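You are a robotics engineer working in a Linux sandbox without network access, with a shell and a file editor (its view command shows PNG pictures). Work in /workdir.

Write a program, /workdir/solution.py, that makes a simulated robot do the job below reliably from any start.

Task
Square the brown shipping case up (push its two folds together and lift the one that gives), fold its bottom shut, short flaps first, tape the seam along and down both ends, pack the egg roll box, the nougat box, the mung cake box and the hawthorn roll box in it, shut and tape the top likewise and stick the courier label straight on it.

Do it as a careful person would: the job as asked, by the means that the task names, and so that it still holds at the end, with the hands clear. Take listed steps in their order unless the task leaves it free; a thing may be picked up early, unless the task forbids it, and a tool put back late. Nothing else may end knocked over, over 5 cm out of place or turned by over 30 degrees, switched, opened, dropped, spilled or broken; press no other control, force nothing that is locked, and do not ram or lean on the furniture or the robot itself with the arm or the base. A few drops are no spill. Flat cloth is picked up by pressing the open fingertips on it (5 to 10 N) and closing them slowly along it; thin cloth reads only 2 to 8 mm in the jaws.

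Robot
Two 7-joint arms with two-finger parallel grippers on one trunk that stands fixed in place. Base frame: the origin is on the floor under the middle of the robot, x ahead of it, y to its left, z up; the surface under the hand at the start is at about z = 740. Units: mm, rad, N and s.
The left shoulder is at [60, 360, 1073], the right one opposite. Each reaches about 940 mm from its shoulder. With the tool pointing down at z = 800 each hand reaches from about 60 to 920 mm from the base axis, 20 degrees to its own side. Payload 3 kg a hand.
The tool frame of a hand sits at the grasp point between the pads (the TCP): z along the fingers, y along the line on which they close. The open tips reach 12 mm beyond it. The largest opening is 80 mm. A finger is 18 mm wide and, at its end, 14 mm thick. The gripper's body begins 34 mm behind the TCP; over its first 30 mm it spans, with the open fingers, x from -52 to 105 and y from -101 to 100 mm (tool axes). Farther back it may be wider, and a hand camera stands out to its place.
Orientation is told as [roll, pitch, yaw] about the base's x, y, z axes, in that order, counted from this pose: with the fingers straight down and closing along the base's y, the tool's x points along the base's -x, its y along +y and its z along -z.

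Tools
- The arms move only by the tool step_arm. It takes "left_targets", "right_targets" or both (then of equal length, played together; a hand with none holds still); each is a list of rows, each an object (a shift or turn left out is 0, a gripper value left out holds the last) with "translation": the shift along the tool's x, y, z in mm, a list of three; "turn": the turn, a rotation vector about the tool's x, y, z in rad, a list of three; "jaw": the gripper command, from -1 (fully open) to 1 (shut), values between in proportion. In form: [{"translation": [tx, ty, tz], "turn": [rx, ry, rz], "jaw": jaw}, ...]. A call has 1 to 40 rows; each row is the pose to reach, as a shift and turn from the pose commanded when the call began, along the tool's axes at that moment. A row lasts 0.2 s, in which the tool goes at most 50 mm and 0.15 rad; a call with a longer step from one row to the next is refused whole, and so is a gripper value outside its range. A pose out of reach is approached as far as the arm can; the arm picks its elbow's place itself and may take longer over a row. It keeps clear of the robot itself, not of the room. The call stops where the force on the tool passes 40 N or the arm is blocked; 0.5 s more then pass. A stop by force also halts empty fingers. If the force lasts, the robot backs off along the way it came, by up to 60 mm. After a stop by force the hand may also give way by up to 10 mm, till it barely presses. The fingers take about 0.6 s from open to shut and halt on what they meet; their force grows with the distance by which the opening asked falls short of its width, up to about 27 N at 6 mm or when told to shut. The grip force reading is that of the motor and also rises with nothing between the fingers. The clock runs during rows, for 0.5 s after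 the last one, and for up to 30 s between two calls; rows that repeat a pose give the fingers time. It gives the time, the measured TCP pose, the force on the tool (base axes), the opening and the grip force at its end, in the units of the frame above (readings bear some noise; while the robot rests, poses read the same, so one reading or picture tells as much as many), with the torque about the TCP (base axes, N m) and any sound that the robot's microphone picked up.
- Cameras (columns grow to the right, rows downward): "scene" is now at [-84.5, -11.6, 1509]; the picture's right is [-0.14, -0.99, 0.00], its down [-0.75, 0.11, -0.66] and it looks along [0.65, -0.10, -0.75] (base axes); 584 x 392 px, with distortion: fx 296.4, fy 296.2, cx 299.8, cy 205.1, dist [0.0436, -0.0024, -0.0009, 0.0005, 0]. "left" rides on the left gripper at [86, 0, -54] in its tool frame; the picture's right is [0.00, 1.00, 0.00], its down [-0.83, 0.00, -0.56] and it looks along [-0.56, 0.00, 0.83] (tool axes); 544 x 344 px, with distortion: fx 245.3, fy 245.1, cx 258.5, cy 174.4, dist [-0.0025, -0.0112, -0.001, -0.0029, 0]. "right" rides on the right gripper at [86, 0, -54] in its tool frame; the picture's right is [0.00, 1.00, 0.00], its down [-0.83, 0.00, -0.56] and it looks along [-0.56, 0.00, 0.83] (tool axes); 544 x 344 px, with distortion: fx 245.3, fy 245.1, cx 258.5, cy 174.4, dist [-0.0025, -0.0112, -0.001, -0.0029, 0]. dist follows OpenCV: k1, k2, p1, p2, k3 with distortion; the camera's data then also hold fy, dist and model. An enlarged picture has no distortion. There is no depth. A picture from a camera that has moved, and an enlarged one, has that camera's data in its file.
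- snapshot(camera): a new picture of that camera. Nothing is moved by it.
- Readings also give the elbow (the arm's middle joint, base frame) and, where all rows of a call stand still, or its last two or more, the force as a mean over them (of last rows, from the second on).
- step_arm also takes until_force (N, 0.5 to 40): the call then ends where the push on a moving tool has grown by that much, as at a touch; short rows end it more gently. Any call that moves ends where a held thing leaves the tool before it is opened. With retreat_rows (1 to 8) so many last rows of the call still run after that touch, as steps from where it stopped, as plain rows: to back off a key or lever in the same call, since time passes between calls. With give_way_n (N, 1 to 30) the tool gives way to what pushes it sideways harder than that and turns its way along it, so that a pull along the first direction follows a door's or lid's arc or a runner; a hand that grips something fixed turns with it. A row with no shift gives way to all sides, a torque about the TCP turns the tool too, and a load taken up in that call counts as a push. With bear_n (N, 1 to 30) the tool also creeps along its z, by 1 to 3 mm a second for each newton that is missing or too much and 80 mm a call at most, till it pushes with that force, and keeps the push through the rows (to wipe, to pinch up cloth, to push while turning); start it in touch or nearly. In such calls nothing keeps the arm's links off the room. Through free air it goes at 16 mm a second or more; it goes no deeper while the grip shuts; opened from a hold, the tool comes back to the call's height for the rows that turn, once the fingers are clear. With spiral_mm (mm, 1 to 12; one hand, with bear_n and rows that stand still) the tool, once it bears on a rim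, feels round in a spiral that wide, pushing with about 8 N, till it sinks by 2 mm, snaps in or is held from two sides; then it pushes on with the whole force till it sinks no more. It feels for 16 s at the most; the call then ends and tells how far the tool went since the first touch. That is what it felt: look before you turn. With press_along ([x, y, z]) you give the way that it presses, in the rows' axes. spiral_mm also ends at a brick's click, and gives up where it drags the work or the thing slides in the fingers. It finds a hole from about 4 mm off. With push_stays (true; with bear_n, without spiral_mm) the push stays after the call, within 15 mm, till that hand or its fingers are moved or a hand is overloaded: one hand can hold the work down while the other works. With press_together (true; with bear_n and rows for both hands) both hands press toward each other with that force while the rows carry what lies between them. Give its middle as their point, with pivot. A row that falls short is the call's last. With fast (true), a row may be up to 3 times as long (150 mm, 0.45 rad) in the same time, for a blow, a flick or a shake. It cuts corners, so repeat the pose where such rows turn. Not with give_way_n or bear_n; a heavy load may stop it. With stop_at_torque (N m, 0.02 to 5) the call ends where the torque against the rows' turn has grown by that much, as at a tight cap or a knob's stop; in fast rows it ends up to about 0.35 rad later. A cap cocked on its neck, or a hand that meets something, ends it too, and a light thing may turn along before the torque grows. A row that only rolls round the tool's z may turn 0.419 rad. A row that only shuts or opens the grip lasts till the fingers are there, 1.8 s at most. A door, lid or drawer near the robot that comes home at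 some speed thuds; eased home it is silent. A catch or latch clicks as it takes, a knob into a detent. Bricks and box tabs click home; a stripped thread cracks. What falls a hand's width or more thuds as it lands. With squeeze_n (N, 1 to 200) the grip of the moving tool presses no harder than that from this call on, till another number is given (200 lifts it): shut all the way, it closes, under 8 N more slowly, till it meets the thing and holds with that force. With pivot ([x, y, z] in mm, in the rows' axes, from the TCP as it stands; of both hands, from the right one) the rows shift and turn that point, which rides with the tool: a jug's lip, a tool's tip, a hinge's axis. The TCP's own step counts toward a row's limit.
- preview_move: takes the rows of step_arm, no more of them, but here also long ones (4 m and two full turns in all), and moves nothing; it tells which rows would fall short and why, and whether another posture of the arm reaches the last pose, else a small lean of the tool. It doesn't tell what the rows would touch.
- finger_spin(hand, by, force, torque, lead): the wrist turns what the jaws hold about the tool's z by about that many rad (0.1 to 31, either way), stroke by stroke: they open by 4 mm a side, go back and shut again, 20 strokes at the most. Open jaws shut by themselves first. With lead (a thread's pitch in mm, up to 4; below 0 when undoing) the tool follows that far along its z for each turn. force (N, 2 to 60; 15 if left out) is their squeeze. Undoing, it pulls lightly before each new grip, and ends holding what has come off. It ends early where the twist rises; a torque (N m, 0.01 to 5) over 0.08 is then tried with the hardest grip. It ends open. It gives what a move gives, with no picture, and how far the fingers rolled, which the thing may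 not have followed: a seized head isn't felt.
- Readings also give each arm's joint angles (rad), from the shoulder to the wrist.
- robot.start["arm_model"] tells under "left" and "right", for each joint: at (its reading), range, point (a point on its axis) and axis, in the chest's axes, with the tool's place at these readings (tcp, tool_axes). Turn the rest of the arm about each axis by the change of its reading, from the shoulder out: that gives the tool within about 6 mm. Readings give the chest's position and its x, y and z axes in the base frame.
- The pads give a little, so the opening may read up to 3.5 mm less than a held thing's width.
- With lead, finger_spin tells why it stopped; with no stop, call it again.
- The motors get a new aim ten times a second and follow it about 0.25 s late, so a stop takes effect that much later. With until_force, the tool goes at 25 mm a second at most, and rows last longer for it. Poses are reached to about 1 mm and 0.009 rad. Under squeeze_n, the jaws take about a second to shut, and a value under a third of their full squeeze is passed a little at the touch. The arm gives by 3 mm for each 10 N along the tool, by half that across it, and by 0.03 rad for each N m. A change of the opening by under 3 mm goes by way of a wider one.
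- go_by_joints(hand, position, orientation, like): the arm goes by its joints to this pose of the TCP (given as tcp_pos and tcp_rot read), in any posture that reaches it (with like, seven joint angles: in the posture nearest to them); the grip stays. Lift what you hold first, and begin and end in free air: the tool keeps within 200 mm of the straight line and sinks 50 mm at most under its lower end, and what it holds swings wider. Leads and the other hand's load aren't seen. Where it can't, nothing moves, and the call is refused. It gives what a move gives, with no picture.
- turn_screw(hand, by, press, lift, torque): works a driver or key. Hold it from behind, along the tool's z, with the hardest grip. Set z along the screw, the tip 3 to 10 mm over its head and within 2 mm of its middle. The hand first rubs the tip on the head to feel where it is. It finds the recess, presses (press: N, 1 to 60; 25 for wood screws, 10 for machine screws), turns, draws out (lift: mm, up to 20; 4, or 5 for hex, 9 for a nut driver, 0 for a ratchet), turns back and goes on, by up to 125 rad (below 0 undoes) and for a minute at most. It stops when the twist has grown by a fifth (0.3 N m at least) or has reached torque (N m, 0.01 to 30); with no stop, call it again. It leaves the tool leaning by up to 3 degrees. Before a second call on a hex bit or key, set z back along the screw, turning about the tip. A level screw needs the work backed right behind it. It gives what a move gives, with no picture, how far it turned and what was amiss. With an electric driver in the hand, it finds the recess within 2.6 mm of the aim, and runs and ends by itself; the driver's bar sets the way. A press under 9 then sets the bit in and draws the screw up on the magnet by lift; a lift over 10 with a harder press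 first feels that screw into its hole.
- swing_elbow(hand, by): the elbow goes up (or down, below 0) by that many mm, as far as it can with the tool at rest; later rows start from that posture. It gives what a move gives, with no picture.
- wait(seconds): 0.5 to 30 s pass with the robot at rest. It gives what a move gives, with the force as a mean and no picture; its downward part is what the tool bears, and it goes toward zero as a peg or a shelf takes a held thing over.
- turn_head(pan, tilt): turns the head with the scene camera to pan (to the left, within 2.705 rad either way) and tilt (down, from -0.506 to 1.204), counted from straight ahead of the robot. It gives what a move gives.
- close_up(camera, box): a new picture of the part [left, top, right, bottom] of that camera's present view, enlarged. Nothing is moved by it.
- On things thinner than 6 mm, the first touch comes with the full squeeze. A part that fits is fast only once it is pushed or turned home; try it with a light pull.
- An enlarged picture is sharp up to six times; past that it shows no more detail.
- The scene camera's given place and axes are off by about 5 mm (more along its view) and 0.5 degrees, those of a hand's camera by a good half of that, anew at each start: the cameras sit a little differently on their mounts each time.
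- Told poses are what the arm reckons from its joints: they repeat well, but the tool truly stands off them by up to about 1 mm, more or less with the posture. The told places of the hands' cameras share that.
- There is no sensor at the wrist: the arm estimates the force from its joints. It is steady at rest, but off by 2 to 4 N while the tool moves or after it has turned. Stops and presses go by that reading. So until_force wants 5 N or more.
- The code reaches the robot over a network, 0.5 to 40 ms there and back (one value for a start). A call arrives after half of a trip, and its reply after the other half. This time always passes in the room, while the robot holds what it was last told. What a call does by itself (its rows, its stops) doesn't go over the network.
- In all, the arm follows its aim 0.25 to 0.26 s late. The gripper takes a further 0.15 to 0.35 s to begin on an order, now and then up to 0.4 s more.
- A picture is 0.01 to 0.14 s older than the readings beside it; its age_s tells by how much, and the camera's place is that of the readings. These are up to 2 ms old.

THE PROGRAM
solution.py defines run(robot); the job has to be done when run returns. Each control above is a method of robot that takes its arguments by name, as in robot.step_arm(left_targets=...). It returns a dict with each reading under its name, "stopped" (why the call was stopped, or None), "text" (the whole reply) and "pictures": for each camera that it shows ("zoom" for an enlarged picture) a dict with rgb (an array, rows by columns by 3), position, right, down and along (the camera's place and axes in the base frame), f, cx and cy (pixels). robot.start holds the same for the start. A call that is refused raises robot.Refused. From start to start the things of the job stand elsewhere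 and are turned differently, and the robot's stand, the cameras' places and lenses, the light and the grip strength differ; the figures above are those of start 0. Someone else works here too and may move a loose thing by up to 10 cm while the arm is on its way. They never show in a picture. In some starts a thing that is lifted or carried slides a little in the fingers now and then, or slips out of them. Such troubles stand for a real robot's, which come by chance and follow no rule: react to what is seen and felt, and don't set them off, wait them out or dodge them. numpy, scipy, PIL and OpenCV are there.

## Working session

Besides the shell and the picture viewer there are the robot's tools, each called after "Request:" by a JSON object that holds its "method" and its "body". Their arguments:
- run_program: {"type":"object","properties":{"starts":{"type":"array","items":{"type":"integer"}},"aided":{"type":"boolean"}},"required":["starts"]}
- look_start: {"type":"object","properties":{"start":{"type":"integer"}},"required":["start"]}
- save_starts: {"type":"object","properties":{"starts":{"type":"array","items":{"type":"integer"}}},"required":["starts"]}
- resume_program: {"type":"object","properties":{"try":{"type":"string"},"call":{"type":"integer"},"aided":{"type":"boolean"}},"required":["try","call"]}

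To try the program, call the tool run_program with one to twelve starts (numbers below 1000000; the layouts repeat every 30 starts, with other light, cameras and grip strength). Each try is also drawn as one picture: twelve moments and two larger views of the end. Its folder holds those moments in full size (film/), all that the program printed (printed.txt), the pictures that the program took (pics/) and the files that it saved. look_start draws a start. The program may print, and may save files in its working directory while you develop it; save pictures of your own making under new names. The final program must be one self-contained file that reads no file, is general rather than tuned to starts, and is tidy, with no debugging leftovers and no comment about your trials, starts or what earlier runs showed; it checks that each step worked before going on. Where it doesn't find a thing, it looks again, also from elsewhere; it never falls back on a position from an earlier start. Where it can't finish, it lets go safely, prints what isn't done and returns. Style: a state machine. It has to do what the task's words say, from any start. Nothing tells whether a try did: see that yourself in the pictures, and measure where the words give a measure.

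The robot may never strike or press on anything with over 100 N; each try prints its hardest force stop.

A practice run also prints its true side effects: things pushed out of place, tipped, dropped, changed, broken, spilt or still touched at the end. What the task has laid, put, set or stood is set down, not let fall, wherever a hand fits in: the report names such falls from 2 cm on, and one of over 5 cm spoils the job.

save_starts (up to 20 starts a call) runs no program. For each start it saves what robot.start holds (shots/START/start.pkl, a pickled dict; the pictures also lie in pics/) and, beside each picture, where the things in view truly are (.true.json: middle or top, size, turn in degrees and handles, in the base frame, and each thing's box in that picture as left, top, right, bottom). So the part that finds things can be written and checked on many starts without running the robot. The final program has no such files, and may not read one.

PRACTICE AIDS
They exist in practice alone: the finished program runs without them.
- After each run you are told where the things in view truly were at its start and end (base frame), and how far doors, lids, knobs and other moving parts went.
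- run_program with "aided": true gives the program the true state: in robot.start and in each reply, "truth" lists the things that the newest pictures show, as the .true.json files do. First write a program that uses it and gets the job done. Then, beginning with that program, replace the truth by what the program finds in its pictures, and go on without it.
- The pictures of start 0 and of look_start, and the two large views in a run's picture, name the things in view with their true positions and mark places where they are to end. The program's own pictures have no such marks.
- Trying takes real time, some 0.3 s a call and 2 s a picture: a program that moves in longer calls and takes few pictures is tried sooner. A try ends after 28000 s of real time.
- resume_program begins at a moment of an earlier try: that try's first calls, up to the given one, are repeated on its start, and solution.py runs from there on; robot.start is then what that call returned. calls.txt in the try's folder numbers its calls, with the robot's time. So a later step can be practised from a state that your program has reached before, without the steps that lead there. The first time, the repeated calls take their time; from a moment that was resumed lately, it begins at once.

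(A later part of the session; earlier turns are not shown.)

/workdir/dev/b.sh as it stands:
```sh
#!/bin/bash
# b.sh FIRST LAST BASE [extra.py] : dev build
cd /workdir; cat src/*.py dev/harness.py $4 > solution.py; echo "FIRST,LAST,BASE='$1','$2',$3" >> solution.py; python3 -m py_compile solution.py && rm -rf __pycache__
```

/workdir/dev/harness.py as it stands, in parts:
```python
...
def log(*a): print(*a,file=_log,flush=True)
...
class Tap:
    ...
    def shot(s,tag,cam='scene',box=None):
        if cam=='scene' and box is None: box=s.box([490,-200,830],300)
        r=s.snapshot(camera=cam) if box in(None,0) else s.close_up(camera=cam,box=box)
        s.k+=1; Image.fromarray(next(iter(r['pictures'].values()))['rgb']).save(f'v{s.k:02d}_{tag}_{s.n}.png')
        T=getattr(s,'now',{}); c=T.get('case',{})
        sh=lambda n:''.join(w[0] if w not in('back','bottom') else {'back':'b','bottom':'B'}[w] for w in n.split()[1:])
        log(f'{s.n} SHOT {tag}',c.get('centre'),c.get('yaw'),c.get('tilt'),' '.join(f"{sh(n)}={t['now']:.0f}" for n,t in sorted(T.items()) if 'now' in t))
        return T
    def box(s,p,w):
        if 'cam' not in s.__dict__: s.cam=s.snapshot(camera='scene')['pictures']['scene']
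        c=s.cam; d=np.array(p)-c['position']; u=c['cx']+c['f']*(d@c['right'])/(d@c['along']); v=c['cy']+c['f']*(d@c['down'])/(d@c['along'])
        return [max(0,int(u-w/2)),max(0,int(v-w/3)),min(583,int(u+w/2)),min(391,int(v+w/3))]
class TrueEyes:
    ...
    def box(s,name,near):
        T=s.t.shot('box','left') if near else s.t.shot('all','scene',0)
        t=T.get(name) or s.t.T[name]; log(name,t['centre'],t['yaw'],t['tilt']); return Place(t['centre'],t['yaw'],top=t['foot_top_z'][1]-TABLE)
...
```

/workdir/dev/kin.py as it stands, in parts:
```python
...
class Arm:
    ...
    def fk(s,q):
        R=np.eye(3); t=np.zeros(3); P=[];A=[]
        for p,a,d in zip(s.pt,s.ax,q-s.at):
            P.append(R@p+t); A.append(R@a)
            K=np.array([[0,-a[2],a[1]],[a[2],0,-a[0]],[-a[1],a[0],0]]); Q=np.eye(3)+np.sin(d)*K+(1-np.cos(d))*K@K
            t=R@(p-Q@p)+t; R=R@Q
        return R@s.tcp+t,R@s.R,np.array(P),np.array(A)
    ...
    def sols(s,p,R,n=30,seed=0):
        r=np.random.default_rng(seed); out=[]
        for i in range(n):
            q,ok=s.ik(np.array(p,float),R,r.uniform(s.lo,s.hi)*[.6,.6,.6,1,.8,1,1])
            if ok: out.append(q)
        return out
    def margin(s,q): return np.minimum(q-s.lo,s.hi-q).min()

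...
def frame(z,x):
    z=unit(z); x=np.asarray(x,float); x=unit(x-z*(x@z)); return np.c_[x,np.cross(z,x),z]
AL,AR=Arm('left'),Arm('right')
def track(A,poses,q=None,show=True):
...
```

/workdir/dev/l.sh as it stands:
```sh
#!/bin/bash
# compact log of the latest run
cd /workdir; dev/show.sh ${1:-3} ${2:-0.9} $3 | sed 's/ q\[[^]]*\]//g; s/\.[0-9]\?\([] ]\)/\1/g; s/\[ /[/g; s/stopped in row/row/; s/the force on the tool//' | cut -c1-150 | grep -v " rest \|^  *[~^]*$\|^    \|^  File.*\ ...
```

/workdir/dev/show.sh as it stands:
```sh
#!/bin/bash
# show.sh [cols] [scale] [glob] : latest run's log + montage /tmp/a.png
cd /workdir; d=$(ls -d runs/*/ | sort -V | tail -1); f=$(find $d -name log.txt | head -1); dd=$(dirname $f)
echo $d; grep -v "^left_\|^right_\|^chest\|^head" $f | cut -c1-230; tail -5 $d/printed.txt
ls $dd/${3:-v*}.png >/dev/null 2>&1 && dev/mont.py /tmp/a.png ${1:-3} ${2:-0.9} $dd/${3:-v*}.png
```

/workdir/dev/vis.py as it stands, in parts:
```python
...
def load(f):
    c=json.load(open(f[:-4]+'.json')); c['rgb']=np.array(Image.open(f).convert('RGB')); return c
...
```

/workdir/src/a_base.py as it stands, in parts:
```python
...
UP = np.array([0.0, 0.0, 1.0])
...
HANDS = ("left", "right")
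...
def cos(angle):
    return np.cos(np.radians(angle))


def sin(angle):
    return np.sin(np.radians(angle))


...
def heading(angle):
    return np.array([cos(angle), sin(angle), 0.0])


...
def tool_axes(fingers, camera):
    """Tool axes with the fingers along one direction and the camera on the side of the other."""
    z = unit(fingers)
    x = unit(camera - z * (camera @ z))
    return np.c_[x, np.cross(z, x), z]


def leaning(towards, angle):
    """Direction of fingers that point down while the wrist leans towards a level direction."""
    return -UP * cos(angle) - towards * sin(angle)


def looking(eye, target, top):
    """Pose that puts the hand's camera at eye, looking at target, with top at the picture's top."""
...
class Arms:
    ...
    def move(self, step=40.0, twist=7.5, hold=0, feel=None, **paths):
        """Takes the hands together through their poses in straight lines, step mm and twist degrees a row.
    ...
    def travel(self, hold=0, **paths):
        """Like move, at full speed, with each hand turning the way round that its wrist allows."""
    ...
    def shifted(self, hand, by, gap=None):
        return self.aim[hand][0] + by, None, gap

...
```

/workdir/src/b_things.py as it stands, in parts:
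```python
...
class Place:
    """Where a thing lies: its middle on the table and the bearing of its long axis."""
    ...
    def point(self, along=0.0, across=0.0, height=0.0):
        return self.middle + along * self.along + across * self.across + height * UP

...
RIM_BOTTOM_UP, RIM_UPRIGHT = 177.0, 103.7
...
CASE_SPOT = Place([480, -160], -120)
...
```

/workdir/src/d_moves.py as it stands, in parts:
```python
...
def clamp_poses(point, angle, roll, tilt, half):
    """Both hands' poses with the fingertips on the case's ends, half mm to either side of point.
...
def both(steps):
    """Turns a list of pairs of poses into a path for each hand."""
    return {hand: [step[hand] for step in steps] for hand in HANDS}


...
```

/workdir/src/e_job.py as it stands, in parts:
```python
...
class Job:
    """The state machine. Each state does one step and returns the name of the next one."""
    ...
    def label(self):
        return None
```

View /tmp/a.png

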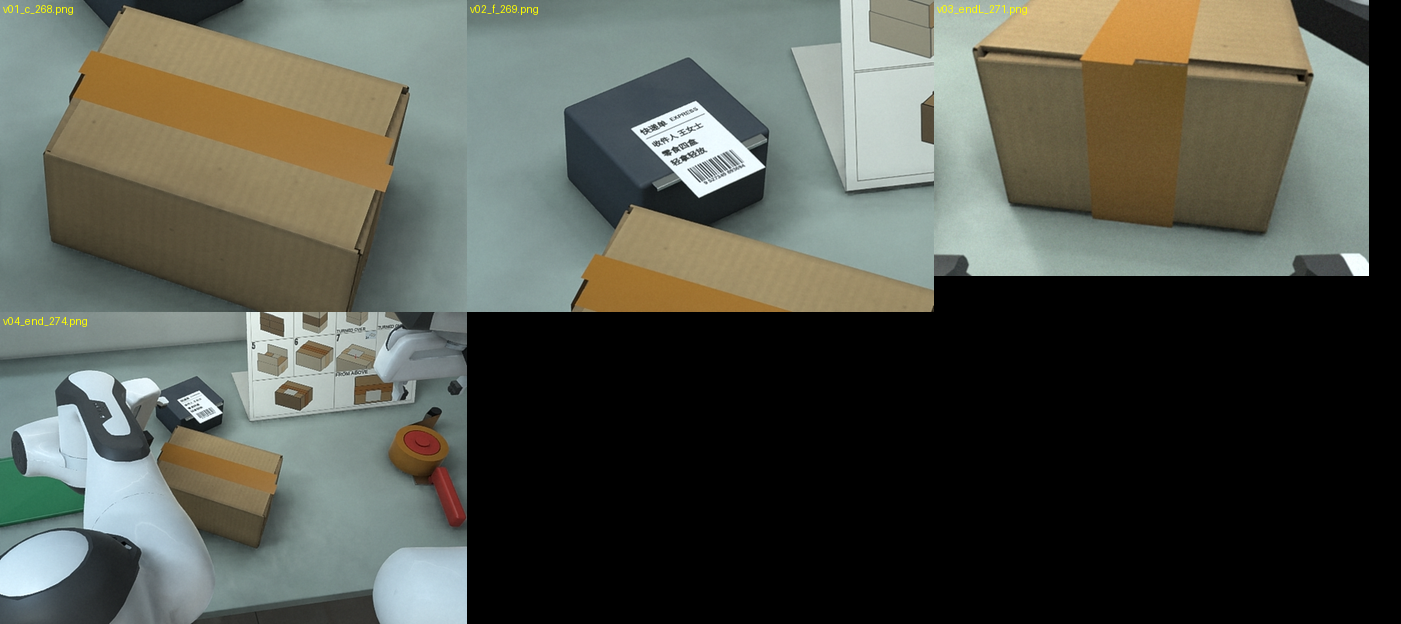

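```bash
cd /workdir && cat dev/vis.py dev/kin.py; python3 - <<'E'
import json,glob,numpy as np
for s in range(20):
    T={}
    for f in glob.glob(f'shots/{s}/pics/*.true.json'):
        for t in json.load(open(f))['things']: T[t['name']]=t
    g=lambda n:(('%4.0f %4.0f %4.0f'%(*T[n]['centre'][:2],T[n]['yaw'])) if n in T else '      -       ')
    print(s,'| lab',g('courier label'),'| tray',g('green order tray'),'| gun',g('red tape gun'),'| leaf',g('shipping case leaflet'),'| case',g('brown shipping case'))
E
```

```text
import numpy as np,cv2,json
from PIL import Image
np.set_printoptions(precision=1,suppress=True,linewidth=200)
def load(f):
    c=json.load(open(f[:-4]+'.json')); c['rgb']=np.array(Image.open(f).convert('RGB')); return c
def project(c,P):
    d=np.asarray(P,float)-c['position']; w=d@np.array(c['along']); x=d@np.array(c['right'])/w; y=d@np.array(c['down'])/w
    k1,k2,p1,p2,k3=c.get('dist') or [0]*5; r=x*x+y*y; s=1+r*(k1+r*(k2+r*k3))
    return np.stack([c['cx']+c['f']*(x*s+2*p1*x*y+p2*(r+2*x*x)),c['cy']+c.get('fy',c['f'])*(y*s+p1*(r+2*y*y)+2*p2*x*y)],-1)
def ray(c,uv):
    K=np.array([[c['f'],0,c['cx']],[0,c.get('fy',c['f']),c['cy']],[0,0,1]])
    n=cv2.undistortPoints(np.asarray(uv,float).reshape(-1,1,2),K,np.array(c.get('dist') or [0.]*5))[:,0]
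    return n[:,:1]*np.array(c['right'])+n[:,1:]*np.array(c['down'])+c['along']
def onplane(c,uv,z):
    d=ray(c,uv); return c['position']+d*((z-c['position'][2])/d[:,2:])
def ortho(c,O,U,V,ur,vr,s=2):
    """picture of the plane O+u U+v V; columns u, rows v"""
    u,v=np.meshgrid(np.arange(ur[0],ur[1],1/s),np.arange(vr[0],vr[1],1/s)); m=project(c,np.array(O)+u[...,None]*np.array(U)+v[...,None]*np.array(V)).astype('f4')
    return cv2.remap(c['rgb'],m[...,0],m[...,1],cv2.INTER_LINEAR)
def grid(im,ur,vr,s,step=20):
    im=im.copy()
    for u in range(int(np.ceil(ur[0]/step))*step,ur[1],step):
        x=int((u-ur[0])*s); im[::4,x]=(0,255,255); cv2.putText(im,str(u),(x+2,10),0,.35,(255,255,0))
    for v in range(int(np.ceil(vr[0]/step))*step,vr[1],step):
        y=int((v-vr[0])*s); im[y,::4]=(0,255,255); cv2.putText(im,str(v),(0,y-2),0,.35,(255,255,0))
    return im
import numpy as np,pickle
from scipy.spatial.transform import Rotation as Rot
_s=pickle.load(open('/workdir/shots/0/start.pkl','rb')); AM=_s['arm_model']; CH=np.array(_s['chest position'])
class Arm:
    def __init__(s,h):
        m=AM[h]; s.at=np.array(m['at']); s.lo,s.hi=np.array(m['range']).T
        s.pt=np.array(m['point'])+CH; s.ax=np.array(m['axis']); s.ax/=np.linalg.norm(s.ax,axis=1)[:,None]
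        s.tcp=np.array(m['tcp'])+CH; s.R=Rot.from_matrix(np.array(m['tool_axes']).T).as_matrix()
    def fk(s,q):
        R=np.eye(3); t=np.zeros(3); P=[];A=[]
        for p,a,d in zip(s.pt,s.ax,q-s.at):
            P.append(R@p+t); A.append(R@a)
            K=np.array([[0,-a[2],a[1]],[a[2],0,-a[0]],[-a[1],a[0],0]]); Q=np.eye(3)+np.sin(d)*K+(1-np.cos(d))*K@K
            t=R@(p-Q@p)+t; R=R@Q
        return R@s.tcp+t,R@s.R,np.array(P),np.array(A)
    def ik(s,p,R,q,n=60,m=.05):
        q=np.array(q,float)
        for i in range(n):
            x,Q,P,A=s.fk(q); e=np.r_[(p-x)/300,Rot.from_matrix(R@Q.T).as_rotvec()]
            if np.abs(e).max()<1e-3: return q,True
            J=np.r_[np.cross(A,x-P).T/300,A.T]
            for _ in range(3):
                d=J.T@np.linalg.solve(J@J.T+1e-3*np.eye(6),e); d*=min(1,.4/np.abs(d).max())
                bad=((q+d>s.hi-m)&(d>0))|((q+d<s.lo+m)&(d<0))
                if not bad.any(): break
                J[:,bad]=0
            q=np.clip(q+d,s.lo+m,s.hi-m)
        return q,False
    def sols(s,p,R,n=30,seed=0):
        r=np.random.default_rng(seed); out=[]
        for i in range(n):
            q,ok=s.ik(np.array(p,float),R,r.uniform(s.lo,s.hi)*[.6,.6,.6,1,.8,1,1])
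            if ok: out.append(q)
        return out
    def margin(s,q): return np.minimum(q-s.lo,s.hi-q).min()

Z=np.array([0,0,1.]); X=np.array([1.,0,0]); Y=np.array([0,1.,0]); rad=np.radians
np.set_printoptions(precision=2,suppress=True,linewidth=200)
def unit(v): v=np.asarray(v,float); return v/np.linalg.norm(v)
def rot(axis,deg): return Rot.from_rotvec(unit(axis)*rad(deg)).as_matrix()
def frame(z,x):
    z=unit(z); x=np.asarray(x,float); x=unit(x-z*(x@z)); return np.c_[x,np.cross(z,x),z]
AL,AR=Arm('left'),Arm('right')
def track(A,poses,q=None,show=True):
    q=A.at.copy() if q is None else np.array(q,float); x,Q,_,_=A.fk(q); out=[]
    for p,R in poses:
        p=np.array(p,float); rv=Rot.from_matrix(Q.T@R).as_rotvec(); n=int(max(1,np.linalg.norm(p-x)/25,np.linalg.norm(rv)/.1)); good=True
        for k in range(1,n+1):
            q,ok=A.ik(x+(p-x)*k/n,Q@Rot.from_rotvec(rv*k/n).as_matrix(),q); good&=ok
        x,Q=p,R; out.append(q); P=A.fk(q)[2]
        if show: print('ok ' if good else 'end' if ok else 'BAD',q,'m%.2f'%A.margin(q),'elbow',P[3].round(),'wrist',P[5].round())
    return out
0 | lab  695 -169  -65 | tray  577  174 -175 | gun       -        | leaf       -        | case  445 -214  -74
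1 | lab  725 -110  -82 | tray  527  167 -180 | gun  534 -469  -11 | leaf       -        | case  487 -141  -67
2 | lab  756 -147  -98 | tray       -        | gun  550 -521    6 | leaf       -        | case       -       
3 | lab  698   -9  -80 | tray  435  295  158 | gun       -        | leaf       -        | case  496  -64 -123
4 | lab  635 -163  -96 | tray       -        | gun  429 -558    3 | leaf       -        | case  447 -212  -90
5 | lab  691 -154  -82 | tray  582  154  138 | gun       -        | leaf       -        | case  491 -197  -79
6 | lab  686 -171  -77 | tray  740  109   99 | gun       -        | leaf       -        | case       -       
7 | lab  689 -215  -82 | tray  488  140   56 | gun  508 -590   -1 | leaf       -        | case  496 -237  -54
8 | lab  763  -17  -62 | tray       -        | gun  552 -407  -26 | leaf       -        | case  519  -22 -129
9 | lab  824  -34 -109 | tray  651  220   -5 | gun  605 -522   -1 | leaf       -        | case  579  -88 -106
10 | lab  678 -115  -95 | tray  561  162  122 | gun       -        | leaf       -        | case       -       
11 | lab  719 -103  -95 | tray  593  203  130 | gun  503 -557  -13 | leaf       -        | case       -       
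12 | lab  763  -51  -93 | tray  494  205 -122 | gun       -        | leaf  867 -355  -95 | case  502 -144  -92
13 | lab  713  -46  -95 | tray  630  303   34 | gun       -        | leaf  803 -383  -90 | case  463 -182  -99
14 | lab  673  -94  -91 | tray  575  134  -45 | gun       -        | leaf  791 -431  -86 | case       -       
15 | lab  672    4 -101 | tray  560  279 -153 | gun       -        | leaf  796 -310  -91 | case  456  -35  -85
16 | lab  662 -160  -90 | tray  552  129  132 | gun       -        | leaf  821 -460  -90 | case  475 -178  -97
17 | lab  712  -60  -90 | tray  656  297  -84 | gun       -        | leaf  871 -360  -90 | case  544  -30  -98
18 | lab  824 -168  -60 | tray  680  183 -128 | gun       -        | leaf       -        | case  609 -204  -84
19 | lab  670    0  -93 | tray  596  176  -88 | gun  513 -404  -22 | leaf  808 -313  -86 | case  437  -72 -100
```

```bash
cd /workdir && python3 - <<'E'
import sys; sys.path.insert(0,'dev')
from kin import *
def hd(a): return np.array([np.cos(rad(a)),np.sin(rad(a)),0])
def lp(az,th,cam=90): return frame(hd(az)*np.cos(rad(th))-Z*np.sin(rad(th)),hd(az+cam))
rest=[0,-.5,0,2.7,0,1,0]
for p,az in (((654,-188),25),((590,-158),-6),((785,-190),30),((781,-20),-19),((625,10),-11)):
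    print(p,az); track(AL,[([560,100,1000],lp(0,70)),([p[0]-30,p[1],930],lp(az,50)),([*p,815],lp(az,45)),([*p,930],lp(az,45)),([500,-250,980],lp(-50,50)),([500,-340,900],lp(-100,50)),([500,-340,865],lp(-100,50))],rest)
E
cat > dev/x6.py <<'E'
LABEL_SPOT=Place([470,-370],-100)
def carry(job,case,to):
    arms=job.arms
    def poses(place,height,half=109): return clamp_poses(place.point(height=72+height),place.angle,0,25,half)
    near=poses(case,0,135)
    arms.travel(left=[(near["left"][0]+170*UP-40*case.along,*near["left"][1:]),near["left"]],
                right=[(near["right"][0]+90*UP+130*case.across+25*case.along,*near["right"][1:]),near["right"]])
    arms.move(**poses(case,0),step=4,hold=3)
    arms.move(**both([poses(case,20),poses(to,20),poses(to,6)]),step=15,twist=3)
    arms.move(**poses(to,-1),step=3,hold=2)
    arms.move(**both([poses(to,0,118),poses(to,10,140)]),step=10)
    arms.move(left=arms.shifted('left',150*UP),right=arms.shifted('right',150*UP))
    arms.rest(*HANDS)
def label_pose(label,pitch,gap,depth=14,clear=0,back=0,up=0):
    z=label.along*cos(pitch)-UP*sin(pitch); n=label.along*sin(pitch)+UP*cos(pitch)
    end=label.point(-45-back,0,75+up)
    return end+z*(depth-12)+n*(gap/2-clear),tool_axes(z,label.across),gap
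def trial(job):
    a=job.arms; t=job.tap
    case=Place([485.5,-165],-121,rim=RIM_UPRIGHT)
    carry(job,case,LABEL_SPOT)
    t.shot('moved')
    a.travel(right=looking(np.array([500,-600,950.]),LABEL_SPOT.point(112,0,60),np.array([1,0,0.]))); t.shot('endR','right',[160,90,380,250])
    a.rest('right')
    lab=Place([695,-169],25)
    B=t.box([670,-180,830],110)
    a.travel(left=[([560,100,1000],tool_axes(leaning(-heading(0),20),heading(90)),32),label_pose(lab,45,32,-100,8),label_pose(lab,45,32,-15,8)])
    t.shot('pre','scene',B); t.shot('pre','left',0)
    a.move(left=label_pose(lab,45,32,14,6),step=6,hold=2)
    t.shot('in','left',[150,150,370,330])
    a.move(left=label_pose(lab,45,32,14,0,-2,10),step=3,hold=2)
    t.shot('up','left',[150,150,370,330])
    a.move(left=[label_pose(lab,45,g,14,0,-2,10) for g in(26,20,14,8,0)],step=5,hold=5)
    t.shot('shut','left',[150,100,390,330])
    a.move(left=label_pose(lab,45,0,14,0,-8,40),step=4,hold=2)
    t.shot('peel','left',0)
    a.move(left=label_pose(lab,45,0,14,0,-15,110),step=5,hold=2)
    t.shot('off','left',0); t.shot('off','scene',t.box([670,-180,880],140))
    log(t.T.get('courier label'))
Job.trial=trial
E
dev/b.sh trial none 266 dev/x6.py
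```

```text
(654, -188) 25
ok  [ 0.29  0.03  0.2   2.33 -0.35  0.5  -0.79] m0.70 elbow [ 140.  319. 1387.] wrist [ 430.  162. 1173.]
ok  [ 0.82  0.86  0.12  1.22 -0.91  1.07  0.22] m0.86 elbow [ 254.  139. 1216.] wrist [ 480. -160. 1101.]
ok  [ 0.85  1.16  0.04  1.01 -0.99  1.01  0.3 ] m0.57 elbow [ 270.  116. 1125.] wrist [ 503. -166.  980.]
ok  [ 0.84  0.95  0.07  1.1  -0.96  1.09  0.21] m0.78 elbow [ 259.  130. 1191.] wrist [ 497. -166. 1089.]
ok  [ 0.49  0.59  0.44  1.77 -1.01  0.21 -0.73] m0.79 elbow [ 253.  217. 1295.] wrist [ 436.  -72. 1101.]
ok  [ 0.26  1.32  1.1   1.27 -0.76  0.58 -2.18] m0.41 elbow [ 346.  207. 1116.] wrist [ 483. -146. 1012.]
ok  [ 0.28  1.37  1.07  1.25 -0.78  0.55 -2.2 ] m0.36 elbow [ 345.  202. 1097.] wrist [ 481. -146.  978.]
(590, -158) -6
ok  [ 0.29  0.03  0.2   2.33 -0.35  0.5  -0.79] m0.70 elbow [ 140.  319. 1387.] wrist [ 430.  162. 1173.]
ok  [ 0.72  0.54  0.13  1.8  -1.18  0.54  0.11] m1.12 elbow [ 229.  198. 1301.] wrist [ 444.  -58. 1095.]
ok  [ 0.8   0.82 -0.01  1.62 -1.48  0.46  0.43] m0.91 elbow [ 261.  154. 1228.] wrist [479. -66. 988.]
ok  [ 0.75  0.59  0.06  1.73 -1.29  0.52  0.19] m1.10 elbow [ 236.  190. 1289.] wrist [ 465.  -58. 1088.]
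ok  [ 0.5   0.59  0.44  1.77 -1.    0.21 -0.74] m0.79 elbow [ 252.  217. 1295.] wrist [ 435.  -71. 1101.]
ok  [ 0.26  1.32  1.1   1.27 -0.76  0.58 -2.18] m0.41 elbow [ 346.  207. 1116.] wrist [ 483. -146. 1012.]
ok  [ 0.28  1.37  1.07  1.25 -0.77  0.55 -2.2 ] m0.36 elbow [ 345.  202. 1097.] wrist [ 481. -146.  978.]
(785, -190) 30
ok  [ 0.29  0.03  0.2   2.33 -0.35  0.5  -0.79] m0.70 elbow [ 140.  319. 1387.] wrist [ 430.  162. 1173.]
BAD [ 0.99  1.34 -0.7   0.55 -0.    1.1  -0.19] m0.39 elbow [ 281.  119. 1084.] wrist [ 561. -156. 1072.]
BAD [ 0.98  1.52 -0.78  0.55 -0.    0.92 -0.08] m0.21 elbow [ 285.  127. 1031.] wrist [ 568. -135.  958.]
BAD [ 0.99  1.38 -0.79  0.55 -0.    1.04 -0.17] m0.35 elbow [ 284.  123. 1077.] wrist [ 570. -147. 1059.]
end [ 1.01  0.52 -0.08  1.86 -0.15  0.06 -1.34] m0.64 elbow [ 188.  170. 1306.] wrist [ 387.  -85. 1083.]
ok  [ 0.4   1.12  0.81  1.31 -0.25  0.48 -2.43] m0.61 elbow [ 321.  184. 1161.] wrist [ 465. -154. 1022.]
ok  [ 0.42  1.18  0.79  1.29 -0.26  0.44 -2.45] m0.55 elbow [ 323.  178. 1141.] wrist [ 464. -155.  988.]
(781, -20) -19
ok  [ 0.29  0.03  0.2   2.33 -0.35  0.5  -0.79] m0.70 elbow [ 140.  319. 1387.] wrist [ 430.  162. 1173.]
ok  [ 0.4   0.71  0.06  1.63 -0.78  0.15 -0.74] m0.72 elbow [ 306.  251. 1258.] wrist [ 604.  100. 1051.]
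ok  [ 0.57  1.05 -0.24  1.38 -0.85 -0.08 -0.49] m0.49 elbow [ 335.  206. 1160.] wrist [640. 111. 932.]
ok  [ 0.43  0.8  -0.01  1.51 -0.84  0.08 -0.66] m0.65 elbow [ 318.  243. 1235.] wrist [ 629.  106. 1038.]
ok  [ 0.61  0.56  0.3   1.8  -0.85  0.16 -0.83] m0.74 elbow [ 237.  205. 1299.] wrist [ 428.  -72. 1097.]
ok  [ 0.28  1.28  1.05  1.28 -0.68  0.56 -2.22] m0.45 elbow [ 342.  204. 1124.] wrist [ 480. -147. 1013.]
ok  [ 0.3   1.33  1.02  1.26 -0.69  0.53 -2.24] m0.39 elbow [ 342.  199. 1105.] wrist [ 479. -147.  979.]
(625, 10) -11
ok  [ 0.29  0.03  0.2   2.33 -0.35  0.5  -0.79] m0.70 elbow [ 140.  319. 1387.] wrist [ 430.  162. 1173.]
ok  [ 0.54  0.35 -0.03  2.1  -1.48  0.2   0.16] m0.77 elbow [ 221.  267. 1341.] wrist [ 491.  119. 1098.]
ok  [ 0.54  0.66 -0.03  1.86 -2.12  0.26  0.82] m0.74 elbow [ 283.  228. 1272.] wrist [ 537.   88. 1007.]
ok  [ 0.6   0.42 -0.12  1.99 -1.7   0.17  0.38] m0.75 elbow [ 233.  254. 1329.] wrist [ 519.  114. 1099.]
ok  [ 0.53  0.58  0.4   1.78 -0.97  0.2  -0.76] m0.77 elbow [ 248.  214. 1296.] wrist [ 434.  -72. 1100.]
ok  [ 0.27  1.31  1.08  1.28 -0.74  0.58 -2.19] m0.42 elbow [ 345.  206. 1118.] wrist [ 482. -146. 1013.]
ok  [ 0.29  1.36  1.06  1.25 -0.75  0.54 -2.21] m0.37 elbow [ 344.  201. 1099.] wrist [ 481. -147.  978.]
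```

Request:
{"method": "resume_program", "body": {"try": "058_start0", "call": 266, "aided": true}}

```text
start 0: the program ran to its end; ended at 664 s after 4 calls; force stops 0; side effects: none; picture: runs/060_start0/film.png
truly, at the start (base frame, mm): brown shipping case middle [445.0, -214.0, 742.0], turned -74.0 degrees; egg roll box middle [613.0, 237.0, 767.0], turned -82.0 degrees; brown shipping case inside top [402.0, -226.0, 818.0], turned -74.0 degrees; nougat box middle [530.0, 229.0, 763.0], turned -87.0 degrees; mung cake box middle [624.0, 119.0, 765.0], turned -88.0 degrees; hawthorn roll box middle [541.0, 111.0, 766.0], turned -83.0 degrees; courier label middle [695.0, -169.0, 815.0], turned -65.0 degrees; brown shipping case back wall middle [485.0, -358.0, 751.0], turned to 178.0 degrees (shut 90.0, open 0.0); brown shipping case back top flap middle [571.0, -334.0, 751.0], turned to 0.0 degrees (shut 90.0, open 0.0); brown shipping case back bottom flap middle [399.0, -382.0, 751.0], turned to 0.0 degrees (shut 90.0, open 0.0); green order tray middle [577.0, 174.0, 746.0], turned -175.0 degrees; brown shipping case front top flap middle [530.0, -190.0, 742.0], turned to 0.0 degrees (shut 90.0, open 0.0); brown shipping case left wall middle [435.0, -180.0, 748.0], turned to 2.0 degrees (shut 90.0, open 0.0); brown shipping case front bottom flap middle [359.0, -237.0, 742.0], turned to 0.0 degrees (shut 90.0, open 0.0); brown shipping case left top flap middle [517.0, -157.0, 748.0], turned to 0.0 degrees (shut 90.0, open 0.0); brown shipping case left bottom flap middle [354.0, -202.0, 748.0], turned to 0.0 degrees (shut 90.0, open 0.0)
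truly, at the end (base frame, mm): brown shipping case middle [553.0, -201.0, 792.0], turned -121.0 degrees; courier label middle [695.0, -169.0, 815.0], turned -65.0 degrees; brown shipping case right top flap middle [447.0, -228.0, 839.0], turned to 89.9 degrees (shut 90.0, open 0.0); brown shipping case right wall middle [429.0, -261.0, 792.0], turned to 87.5 degrees (shut 90.0, open 0.0); brown shipping case left top flap middle [524.0, -102.0, 839.0], turned to 89.9 degrees (shut 90.0, open 0.0); brown shipping case left wall middle [542.0, -68.0, 792.0], turned to 87.5 degrees (shut 90.0, open 0.0); brown shipping case front top flap middle [521.0, -182.0, 843.0], turned to 90.2 degrees (shut 90.0, open 0.0); brown shipping case back top flap middle [451.0, -148.0, 843.0], turned to 90.2 degrees (shut 90.0, open 0.0); red tape gun middle [498.0, -626.0, 769.0], turned -12.0 degrees; brown shipping case back wall middle [418.0, -129.0, 792.0], turned to 92.5 degrees (shut 90.0, open 0.0); green order tray middle [577.0, 174.0, 746.0], turned -175.0 degrees; label feeder middle [729.0, -152.0, 777.0], turned -65.0 degrees; shipping case leaflet middle [805.0, -502.0, 873.0], turned -89.0 degrees
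truly, parts that move: brown shipping case back wall turns from 90 (shut) to 0 (open) degrees: 178 at the start, 92.5 to 178 on the way, 92.5 at the end; brown shipping case back top flap turns from 90 (shut) to 0 (open) degrees: 0 at the start, 0 to 90.2 on the way, 90.2 at the end; brown shipping case back bottom flap turns from 90 (shut) to 0 (open) degrees: 0 at the start, 0 to 0 on the way, 0 at the end; brown shipping case front top flap turns from 90 (shut) to 0 (open) degrees: 0 at the start, 0 to 90.2 on the way, 90.2 at the end; brown shipping case left wall turns from 90 (shut) to 0 (open) degrees: 2 at the start, 2 to 87.5 on the way, 87.5 at the end; brown shipping case front bottom flap turns from 90 (shut) to 0 (open) degrees: 0 at the start, 0 to 0 on the way, 0 at the end; brown shipping case left top flap turns from 90 (shut) to 0 (open) degrees: 0 at the start, 0 to 89.9 on the way, 89.9 at the end; brown shipping case left bottom flap turns from 90 (shut) to 0 (open) degrees: 0 at the start, 0 to 0 on the way, 0 at the end
```

```bash
cd /workdir && dev/l.sh 4 0.65 | tail -42
```

```text
runs/060_start0/
== trial from call 266
267 carry L[526 118 1005] F[2 2 2] g30 R[479 -414 953] F[-2 -8 1] g30 
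268 carry L[575 14 990] F[1 1 3] g30 R[501 -387 917] F[-2 -8 2] g30  REACH right hand out of reach, approached as far as the arm can: row 12 (row 
Traceback (most recent call last):
  File "solution.py", line 829, in trial
  File "solution.py", line 814, in carry
  File "solution.py", line 169, in travel
<run_path>.Setback: a move was cut short (out of reach)

270 SHOT end [553.0, -201.0, 792] -121 90 btf=90 bw=92 ftf=90 ltf=90 lw=88 rtf=90 rw=88
12:29:50
```

View /tmp/a.png

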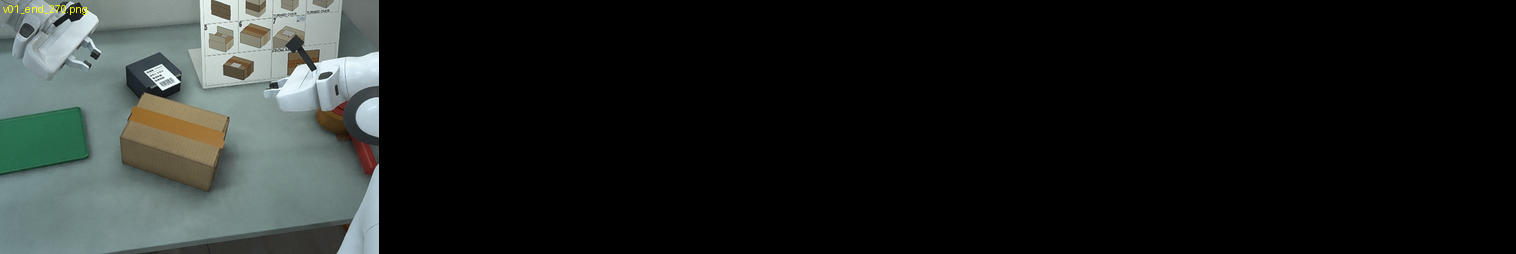

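```bash
cd /workdir && grep -h "REACH" runs/060_start0/log.txt | cut -c1-420; python3 - <<'E'
import sys; sys.path.insert(0,'dev')
from kin import *
print(AR.lo,AR.hi)
def hd(a): return np.array([np.cos(rad(a)),np.sin(rad(a)),0])
def lp(az,th,cam=90): return frame(hd(az)*np.cos(rad(th))-Z*np.sin(rad(th)),hd(az+cam))
rest=[-.3,-.4,0,2.6,0,1,-.3]
for cam in(-90,90):
 for th in (45,60):
  print('cam',cam,'pitch',th)
  for p,az in (((654,-188),25),((590,-158),-6),((785,-190),30),((781,-20),-19),((625,10),-11),((600,-220),-15),((620,0),30)):
    path=[([560,-300,1000],lp(0,80,cam*1.5 if cam>0 else cam)),([p[0]-30,p[1],930],lp(az,th+5,cam)),([*p,815],lp(az,th,cam))]
    if cam>0: path=[([500,-400,1020],lp(0,89,180))]+path
    q=track(AR,path,rest,False); x,Q,P,_=AR.fk(q[-1]); print(p,az,q[-1],'err %.0f'%np.linalg.norm(x-[*p,815]),'m%.2f'%AR.margin(q[-1]),P[3].round())
E
```

```text
268 carry L[575.4 14.8 990.1] F[1. 1. 3.] g30 q[0.2 0.5 0.1 1.8 1. 1.4 0.8] R[ 501.4 -387.3 917.8] F[-2. -8. 2.] g30 q[ 1. -1.7 -1.9 2.6 -1.2 0.7 -3.6]  REACH right hand out of reach, approached as far as the arm can: row 12 (row 12: joint 2, 7 at its end (1 is at the shoulder); short by 4.0 mm and 0.105 rad)
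[-2.86 -1.73 -2.86  0.1  -2.86 -0.58 -3.65] [2.86 1.73 2.86 3.04 2.86 3.12 2.08]
cam -90 pitch 45
(654, -188) 25 [-0.23  0.7   0.52  2.29  0.14 -0.49 -2.09] err 10 m0.08 [ 322. -379. 1267.]
(590, -158) -6 [ 0.11  0.47  0.26  2.23 -2.2   0.5   0.93] err 0 m0.66 [ 272. -316. 1318.]
(785, -190) 30 [-0.24  0.96  0.56  1.8   0.2  -0.25 -2.37] err 0 m0.32 [ 361. -389. 1196.]
(781, -20) -19 [ 0.61  0.99 -0.17  1.36 -1.07  0.5   0.2 ] err 0 m0.74 [ 321. -195. 1180.]
(625, 10) -11 [ 0.54  0.68  0.09  1.86 -1.6   0.59  0.64] err 0 m1.05 [ 280. -217. 1267.]
(600, -220) -15 [ 0.03  0.45  0.24  2.26 -2.15  0.52  0.95] err 0 m0.71 [ 270. -334. 1322.]
(620, 0) 30 [ 0.78  0.77 -0.25  2.12 -0.13 -0.52 -1.28] err 0 m0.06 [ 271. -179. 1245.]
cam -90 pitch 60
(654, -188) 25 [ 0.05  0.6   0.24  2.24  0.14 -0.2  -1.93] err 0 m0.38 [ 303. -328. 1289.]
(590, -158) -6 [ 0.33  0.48 -0.05  2.19 -1.64  0.17  0.42] err 0 m0.75 [ 268. -294. 1316.]
(785, -190) 30 [ 0.01  0.84  0.25  1.73  0.09  0.1  -2.06] err 0 m0.67 [ 348. -338. 1225.]
(781, -20) -19 [ 0.52  0.99 -0.07  1.31 -0.63  0.56 -0.25] err 0 m0.74 [ 331. -211. 1178.]
(625, 10) -11 [ 0.57  0.67  0.01  1.86 -1.06  0.42  0.15] err 0 m1.00 [ 279. -217. 1269.]
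(600, -220) -15 [ 0.21  0.46 -0.04  2.22 -1.64  0.2   0.46] err 0 m0.78 [ 269. -318. 1320.]
(620, 0) 30 [ 0.58  0.67 -0.09  2.05 -0.49 -0.11 -1.07] err 0 m0.47 [ 281. -223. 1270.]
cam 90 pitch 45
(654, -188) 25 [-0.24  0.72  0.54  2.29  0.15 -0.51  1.03] err 8 m0.06 [ 325. -381. 1263.]
(590, -158) -6 [-2.02 -0.75  2.59  2.41  0.48 -0.51  1.99] err 0 m0.07 [ 214. -139. 1257.]
(785, -190) 30 [-0.24  0.96  0.55  1.81  0.15 -0.25  0.82] err 0 m0.32 [ 361. -389. 1196.]
(781, -20) -19 [ 1.36  1.64 -1.28  1.4   1.28  0.53  2.02] err 8 m0.05 [ 204.  -70. 1027.]
(625, 10) -11 [ 1.68  1.27 -0.99  1.91  1.04  0.17  2.03] err 0 m0.05 [  96.  -39. 1123.]
(600, -220) -15 [-2.07 -0.75  2.56  2.42  0.54 -0.49  2.  ] err 0 m0.08 [ 228. -148. 1256.]
(620, 0) 30 [ 0.66  0.75 -0.08  2.12  0.03 -0.52  1.63] err 0 m0.06 [ 282. -196. 1248.]
cam 90 pitch 60
(654, -188) 25 [ 0.07  0.59  0.17  2.24 -0.14 -0.2   1.47] err 0 m0.38 [ 303. -329. 1289.]
(590, -158) -6 [ 1.01  0.59 -0.51  2.38  0.38 -0.18  1.93] err 0 m0.15 [ 219. -181. 1295.]
(785, -190) 30 [-0.06  0.85  0.3   1.73 -0.09  0.1   1.23] err 0 m0.67 [ 350. -352. 1222.]
(781, -20) -19 [ 1.25  1.57 -1.28  1.26  1.25  0.81  2.02] err 0 m0.05 [ 234.  -85. 1050.]
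(625, 10) -11 [ 1.53  1.06 -0.9   1.88  0.88  0.34  1.98] err 0 m0.09 [ 138.  -63. 1184.]
(600, -220) -15 [-2.17 -0.6   2.59  2.4   0.43 -0.17  1.95] err 0 m0.13 [ 229. -190. 1295.]
(620, 0) 30 [ 0.59  0.67 -0.09  2.05 -0.42 -0.11  2.01] err 0 m0.06 [ 280. -221. 1271.]
```

```bash
cd /workdir && grep -h "turn_over\|leave_ends" runs/055_start0/log.txt | cut -c1-200; grep -h " stand " runs/051_start0/log.txt | cut -c1-200; cat > dev/k5.py <<'E'
import sys; sys.path.insert(0,'dev')
import kin; from kin import AL,AR,track
exec(open('src/a_base.py').read()+open('src/b_things.py').read()+open('src/d_moves.py').read())
np.set_printoptions(precision=2,suppress=True,linewidth=200)
E
python3 - <<'E'
exec(open('dev/k5.py').read())
case=CASE_SPOT; to=Place([385,-150],-90)
def poses(place,height,half=109): return clamp_poses(place.point(height=72+height),place.angle,0,25,half)
near=poses(case,0,135)['right']; ap=(near[0]+90*UP+130*case.across+25*case.along,near[1])
for q in sorted(AR.sols(*ap,n=40),key=lambda q:-AR.margin(q))[:8]: print(q,'%.2f'%AR.margin(q),AR.fk(q)[2][3].round())
print(ap[0])
E
```

```text
== turn_over from call 123
126 turn_over L[547.2 -29.7 856.3] F[ 2. 2. -0.] g30 q[ 0.5 0.6 0.1 1.9 1. 0.9 -2.3] R[ 415.4 -298.8 856.1] F[-1. -5. -0.] g30 q[ 0.2 -0. -0.2 2.8 1.6 0.7 -2.6] 
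127 turn_over L[537.7 -48.3 857.4] F[ 5. 12. 1.] g31 q[ 0.5 0.6 0.1 1.9 1. 0.9 -2.2] R[ 425.6 -279.7 856.4] F[ -3. -16. -0.] g30 q[ 0.3 -0. -0.2 2.8 1.7 0.7 -2.6] 
128 turn_over L[516.9 -33.7 924.5] F[ 3. 11. 3.] g30 q[ 0.3 0.4 0.2 2.2 1.9 1. -0.1] R[ 470.1 -285.4 923.2] F[-0. -7. -4.] g30 q[ 0.1 0. -0.3 2.7 1.6 1.2 -0.2] 
129 turn_over L[545.7 -49.2 822.7] F[7. 6. 3.] g31 q[0.3 0.8 0.2 1.7 1.2 1.2 0.7] R[ 416. -270.5 820.4] F[-2. -2. -2.] g30 q[ 0.2 0.2 -0.3 2.8 1.9 1.1 0.1] 
130 turn_over L[546.7 -49.3 819. ] F[6. 9. 7.] g31 q[0.3 0.8 0.2 1.7 1.2 1.2 0.7] R[ 416.7 -270.1 816.1] F[ 0. -2. 2.] g30 q[ 0.2 0.3 -0.3 2.8 1.9 1.2 0.1] 
131 turn_over L[557.7 -26.5 826.3] F[2. 0. 2.] g30 q[0.3 0.8 0.1 1.7 1.1 1.2 0.7] R[ 402.8 -294.9 824.7] F[ 2. 5. -3.] g30 q[ 0.1 0.2 -0.3 2.8 1.8 1.2 0.1] 
132 leave_ends L[572.4 0.2 926. ] F[ 1. -0. 2.] g30 q[0.2 0.6 0.1 1.8 1.1 1.3 0.8] R[ 505.4 -376.7 885.2] F[ 2. 5. -4.] g30 q[ 0. 0.2 -0.4 2.6 1.6 1.2 0.4] 
== stand from call 50
52 stand L[ 442.1 -139.1 856.5] F[-0. 2. 3.] g30 q[ 0.7 0.5 0.1 2.2 2.6 0.9 -0.6] R[ 452.4 -437.2 856.3] F[ 2. 4. -2.] g30 q[-0.3 0.4 -0.3 2.4 1.2 1.5 -0.6] 
53 stand L[ 443.4 -158.3 857.1] F[-4. 20. 9.] g29 q[ 0.8 0.5 0.1 2.2 2.6 0.9 -0.6] R[ 451.7 -416.4 858. ] F[ 2. -12. -0.] g30 q[-0.3 0.4 -0.3 2.4 1.2 1.5 -0.6] 
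54 stand L[578.8 -67.6 935. ] F[ 8. 11. 0.] g30 q[0.4 0.9 0. 1.3 1.1 1.7 1.7] R[ 450.8 -289.1 935. ] F[-4. -2. -4.] g30 q[-0.1 0. -0.2 2.7 1.4 1.3 1.2] 
55 stand L[578.9 -67.8 891.4] F[8. 8. 1.] g30 q[ 0.4 1. -0. 1.3 1.1 1.7 1.6] R[ 450.8 -288.7 892.9] F[-4. -3. 1.] g30 q[-0.1 0.2 -0.2 2.6 1.5 1.4 1.1] 
56 stand L[590.4 -45.9 891.9] F[ 2. -0. 2.] g30 q[ 0.4 1. -0. 1.3 1.1 1.7 1.6] R[ 436.4 -312.6 891.7] F[ 1. 7. -3.] g30 q[-0.2 0.2 -0.2 2.7 1.4 1.4 1.1] 
[ 0.37  0.15 -0.74  2.59  1.56  1.21  0.49] 0.45 [ 181. -373. 1376.]
[ 0.25  0.14 -0.62  2.59  1.55  1.19  0.49] 0.45 [ 179. -379. 1377.]
[-2.41 -0.25  2.03  2.59  1.61  1.32  0.49] 0.45 [ 195. -338. 1370.]
[-0.65  0.12  0.28  2.59  1.49  1.09  0.49] 0.45 [ 166. -412. 1377.]
[-0.8   0.12  0.44  2.59  1.48  1.07  0.49] 0.45 [ 164. -418. 1377.]
[-1.1   0.15  0.73  2.59  1.46  1.02  0.5 ] 0.45 [ 158. -431. 1376.]
[ 1.57 -0.31 -1.93  2.6   1.36  0.86  0.52] 0.44 [ 137. -483. 1365.]
[-1.57  0.31  1.21  2.6   1.36  0.86  0.52] 0.44 [ 137. -484. 1365.]
[ 505.45 -375.91  907.82]
```

```bash
cd /workdir && cat > dev/x6.py <<'E'
LABEL_SPOT=Place([385,-150],-90)
def carry(job,case,to):
    arms=job.arms
    def poses(place,height,half=109): return clamp_poses(place.point(height=72+height),place.angle,0,25,half)
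    near=poses(case,0,135)
    arms.move(left=[(near["left"][0]+170*UP-40*case.along,*near["left"][1:]),near["left"]],
                right=[(near["right"][0]+90*UP+130*case.across+25*case.along,*near["right"][1:]),near["right"]])
    arms.move(**poses(case,0),step=4,hold=3)
    arms.move(**both([poses(case,10),poses(to,10)]),step=10,twist=3)
    arms.move(**poses(to,-1),step=3,hold=2)
    arms.move(**both([poses(to,0,118),poses(to,10,140)]),step=10)
    arms.move(left=arms.shifted('left',150*UP),right=arms.shifted('right',120*UP+100*to.across))
    arms.rest(*HANDS)
def label_pose(label,pitch,gap,depth=14,clear=0,back=0,up=0):
    z=label.along*cos(pitch)-UP*sin(pitch); n=label.along*sin(pitch)+UP*cos(pitch)
    end=label.point(-45-back,0,75+up)
    return end+z*(depth-12)+n*(gap/2-clear),tool_axes(z,-label.across),gap
def trial(job):
    a=job.arms; t=job.tap
    case=Place([485.5,-165],-121,rim=RIM_UPRIGHT)
    carry(job,case,LABEL_SPOT)
    t.shot('moved')
    a.travel(right=looking(np.array([440,-420,930.]),LABEL_SPOT.point(112,0,60),np.array([1,0,0.]))); t.shot('endR','right',[160,70,380,270])
    a.rest('right')
    lab=Place([695,-169],25); P=55
    B=[170,90,370,230]
    a.travel(left=looking(np.array([600,10,900.]),[660,-185,830],UP))
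    a.travel(right=[([560,-300,1000],tool_axes(leaning(-heading(0),10),heading(-90)),36),label_pose(lab,P,36,-100,8),label_pose(lab,P,36,-15,8)])
    t.shot('pre','right',0)
    a.move(right=label_pose(lab,P,36,14,5),step=6,hold=2)
    t.shot('in','left',B)
    a.move(right=label_pose(lab,P,36,14,0,-3,11),step=3,hold=2)
    t.shot('up','left',B)
    a.move(right=[label_pose(lab,P,g,14,0,-3,11) for g in(30,24,18,12,6,0)],step=5,hold=5)
    t.shot('shut','left',B)
    a.move(right=label_pose(lab,P,0,14,0,-10,40),step=4,hold=2)
    t.shot('peel','left',B)
    a.move(right=label_pose(lab,P,0,14,0,-20,110),step=5,hold=2)
    t.shot('off','left',[150,0,400,200]); t.shot('off','right',0)
    log(t.T.get('courier label'))
Job.trial=trial
E
dev/b.sh trial none 266 dev/x6.py
```

```text
(no output)
```

Request:
{"method": "resume_program", "body": {"try": "058_start0", "call": 266, "aided": true}}

```text
start 0: the program ran to its end; ended at 690 s after 16 calls; force stops 0; side effects: none; picture: runs/061_start0/film.png
truly, at the start (base frame, mm): brown shipping case middle [445.0, -214.0, 742.0], turned -74.0 degrees; egg roll box middle [613.0, 237.0, 767.0], turned -82.0 degrees; brown shipping case inside top [402.0, -226.0, 818.0], turned -74.0 degrees; nougat box middle [530.0, 229.0, 763.0], turned -87.0 degrees; mung cake box middle [624.0, 119.0, 765.0], turned -88.0 degrees; hawthorn roll box middle [541.0, 111.0, 766.0], turned -83.0 degrees; courier label middle [695.0, -169.0, 815.0], turned -65.0 degrees; brown shipping case back wall middle [485.0, -358.0, 751.0], turned to 178.0 degrees (shut 90.0, open 0.0); brown shipping case back top flap middle [571.0, -334.0, 751.0], turned to 0.0 degrees (shut 90.0, open 0.0); brown shipping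 case back bottom flap middle [399.0, -382.0, 751.0], turned to 0.0 degrees (shut 90.0, open 0.0); green order tray middle [577.0, 174.0, 746.0], turned -175.0 degrees; brown shipping case front top flap middle [530.0, -190.0, 742.0], turned to 0.0 degrees (shut 90.0, open 0.0); brown shipping case left wall middle [435.0, -180.0, 748.0], turned to 2.0 degrees (shut 90.0, open 0.0); brown shipping case front bottom flap middle [359.0, -237.0, 742.0], turned to 0.0 degrees (shut 90.0, open 0.0); brown shipping case left top flap middle [517.0, -157.0, 748.0], turned to 0.0 degrees (shut 90.0, open 0.0); brown shipping case left bottom flap middle [354.0, -202.0, 748.0], turned to 0.0 degrees (shut 90.0, open 0.0)
truly, at the end (base frame, mm): brown shipping case middle [462.0, -147.0, 792.0], turned -90.0 degrees; courier label middle [695.0, -169.0, 815.0], turned -65.0 degrees; brown shipping case right wall middle [385.0, -261.0, 792.0], turned to 87.5 degrees (shut 90.0, open 0.0); brown shipping case right top flap middle [384.0, -223.0, 839.0], turned to 89.9 degrees (shut 90.0, open 0.0); brown shipping case back top flap middle [347.0, -153.0, 843.0], turned to 90.2 degrees (shut 90.0, open 0.0); brown shipping case front top flap middle [424.0, -146.0, 843.0], turned to 90.2 degrees (shut 90.0, open 0.0); brown shipping case back wall middle [309.0, -153.0, 792.0], turned to 92.5 degrees (shut 90.0, open 0.0); brown shipping case left top flap middle [387.0, -76.0, 839.0], turned to 89.9 degrees (shut 90.0, open 0.0); red tape gun middle [498.0, -626.0, 769.0], turned -12.0 degrees; brown shipping case left wall middle [385.0, -38.0, 792.0], turned to 87.5 degrees (shut 90.0, open 0.0); green order tray middle [577.0, 174.0, 746.0], turned -175.0 degrees; label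 feeder middle [729.0, -152.0, 777.0], turned -65.0 degrees; shipping case leaflet middle [805.0, -502.0, 873.0], turned -89.0 degrees
truly, parts that move: brown shipping case back wall turns from 90 (shut) to 0 (open) degrees: 178 at the start, 92.5 to 178 on the way, 92.5 at the end; brown shipping case back top flap turns from 90 (shut) to 0 (open) degrees: 0 at the start, 0 to 90.2 on the way, 90.2 at the end; brown shipping case back bottom flap turns from 90 (shut) to 0 (open) degrees: 0 at the start, 0 to 0 on the way, 0 at the end; brown shipping case front top flap turns from 90 (shut) to 0 (open) degrees: 0 at the start, 0 to 90.2 on the way, 90.2 at the end; brown shipping case left wall turns from 90 (shut) to 0 (open) degrees: 2 at the start, 2 to 87.5 on the way, 87.5 at the end; brown shipping case front bottom flap turns from 90 (shut) to 0 (open) degrees: 0 at the start, 0 to 0 on the way, 0 at the end; brown shipping case left top flap turns from 90 (shut) to 0 (open) degrees: 0 at the start, 0 to 89.9 on the way, 89.9 at the end; brown shipping case left bottom flap turns from 90 (shut) to 0 (open) degrees: 0 at the start, 0 to 0 on the way, 0 at the end
```

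```bash
cd /workdir && dev/l.sh 4 0.7 | tail -42
```

```text
runs/061_start0/
== trial from call 266
267 carry L[562 -36 817] F[1 -0 1] g30 R[408 -293 817] F[2 6 -2] g30 
268 carry L[553 -54 817] F[7 7 1] g30 R[419 -273 817] F[-4 -3 -2] g30 
269 carry L[387 -20 826] F[3 11 0] g30 R[385 -277 826] F[-0 -7 -4] g31 
270 carry L[386 -21 817] F[2 13 4] g30 R[385 -278 817] F[-2 -8 4] g31 
271 carry L[385 4 828] F[-1 -0 4] g30 R[384 -304 827] F[2 5 -2] g30 
272 carry L[385 4 977] F[0 1 4] g30 R[485 -305 946] F[1 6 -2] g30 
277 SHOT moved [462.0, -147.0, 792] -90 90 btf=90 bw=92 ftf=90 rtf=90 rw=88
278 trial R[382 -372 895] F[-2 -8 1] g80 
279 trial R[376 -359 879] F[-1 -8 2] g80 
280 SHOT endR [462.0, -147.0, 792] -90 90 btf=90 bw=92 ftf=90 ltf=90 lw=88 rBf=90 rtf=90 rw=88
Traceback (most recent call last):
  File "solution.py", line 832, in trial
  File "solution.py", line 225, in rest
  File "solution.py", line 169, in travel
<run_path>.Setback: a move was cut short (out of reach)

282 SHOT end [462.0, -147.0, 792] -90 90 btf=90 bw=92 ftf=90 ltf=90 lw=88 rtf=90 rw=88
12:34:12
```

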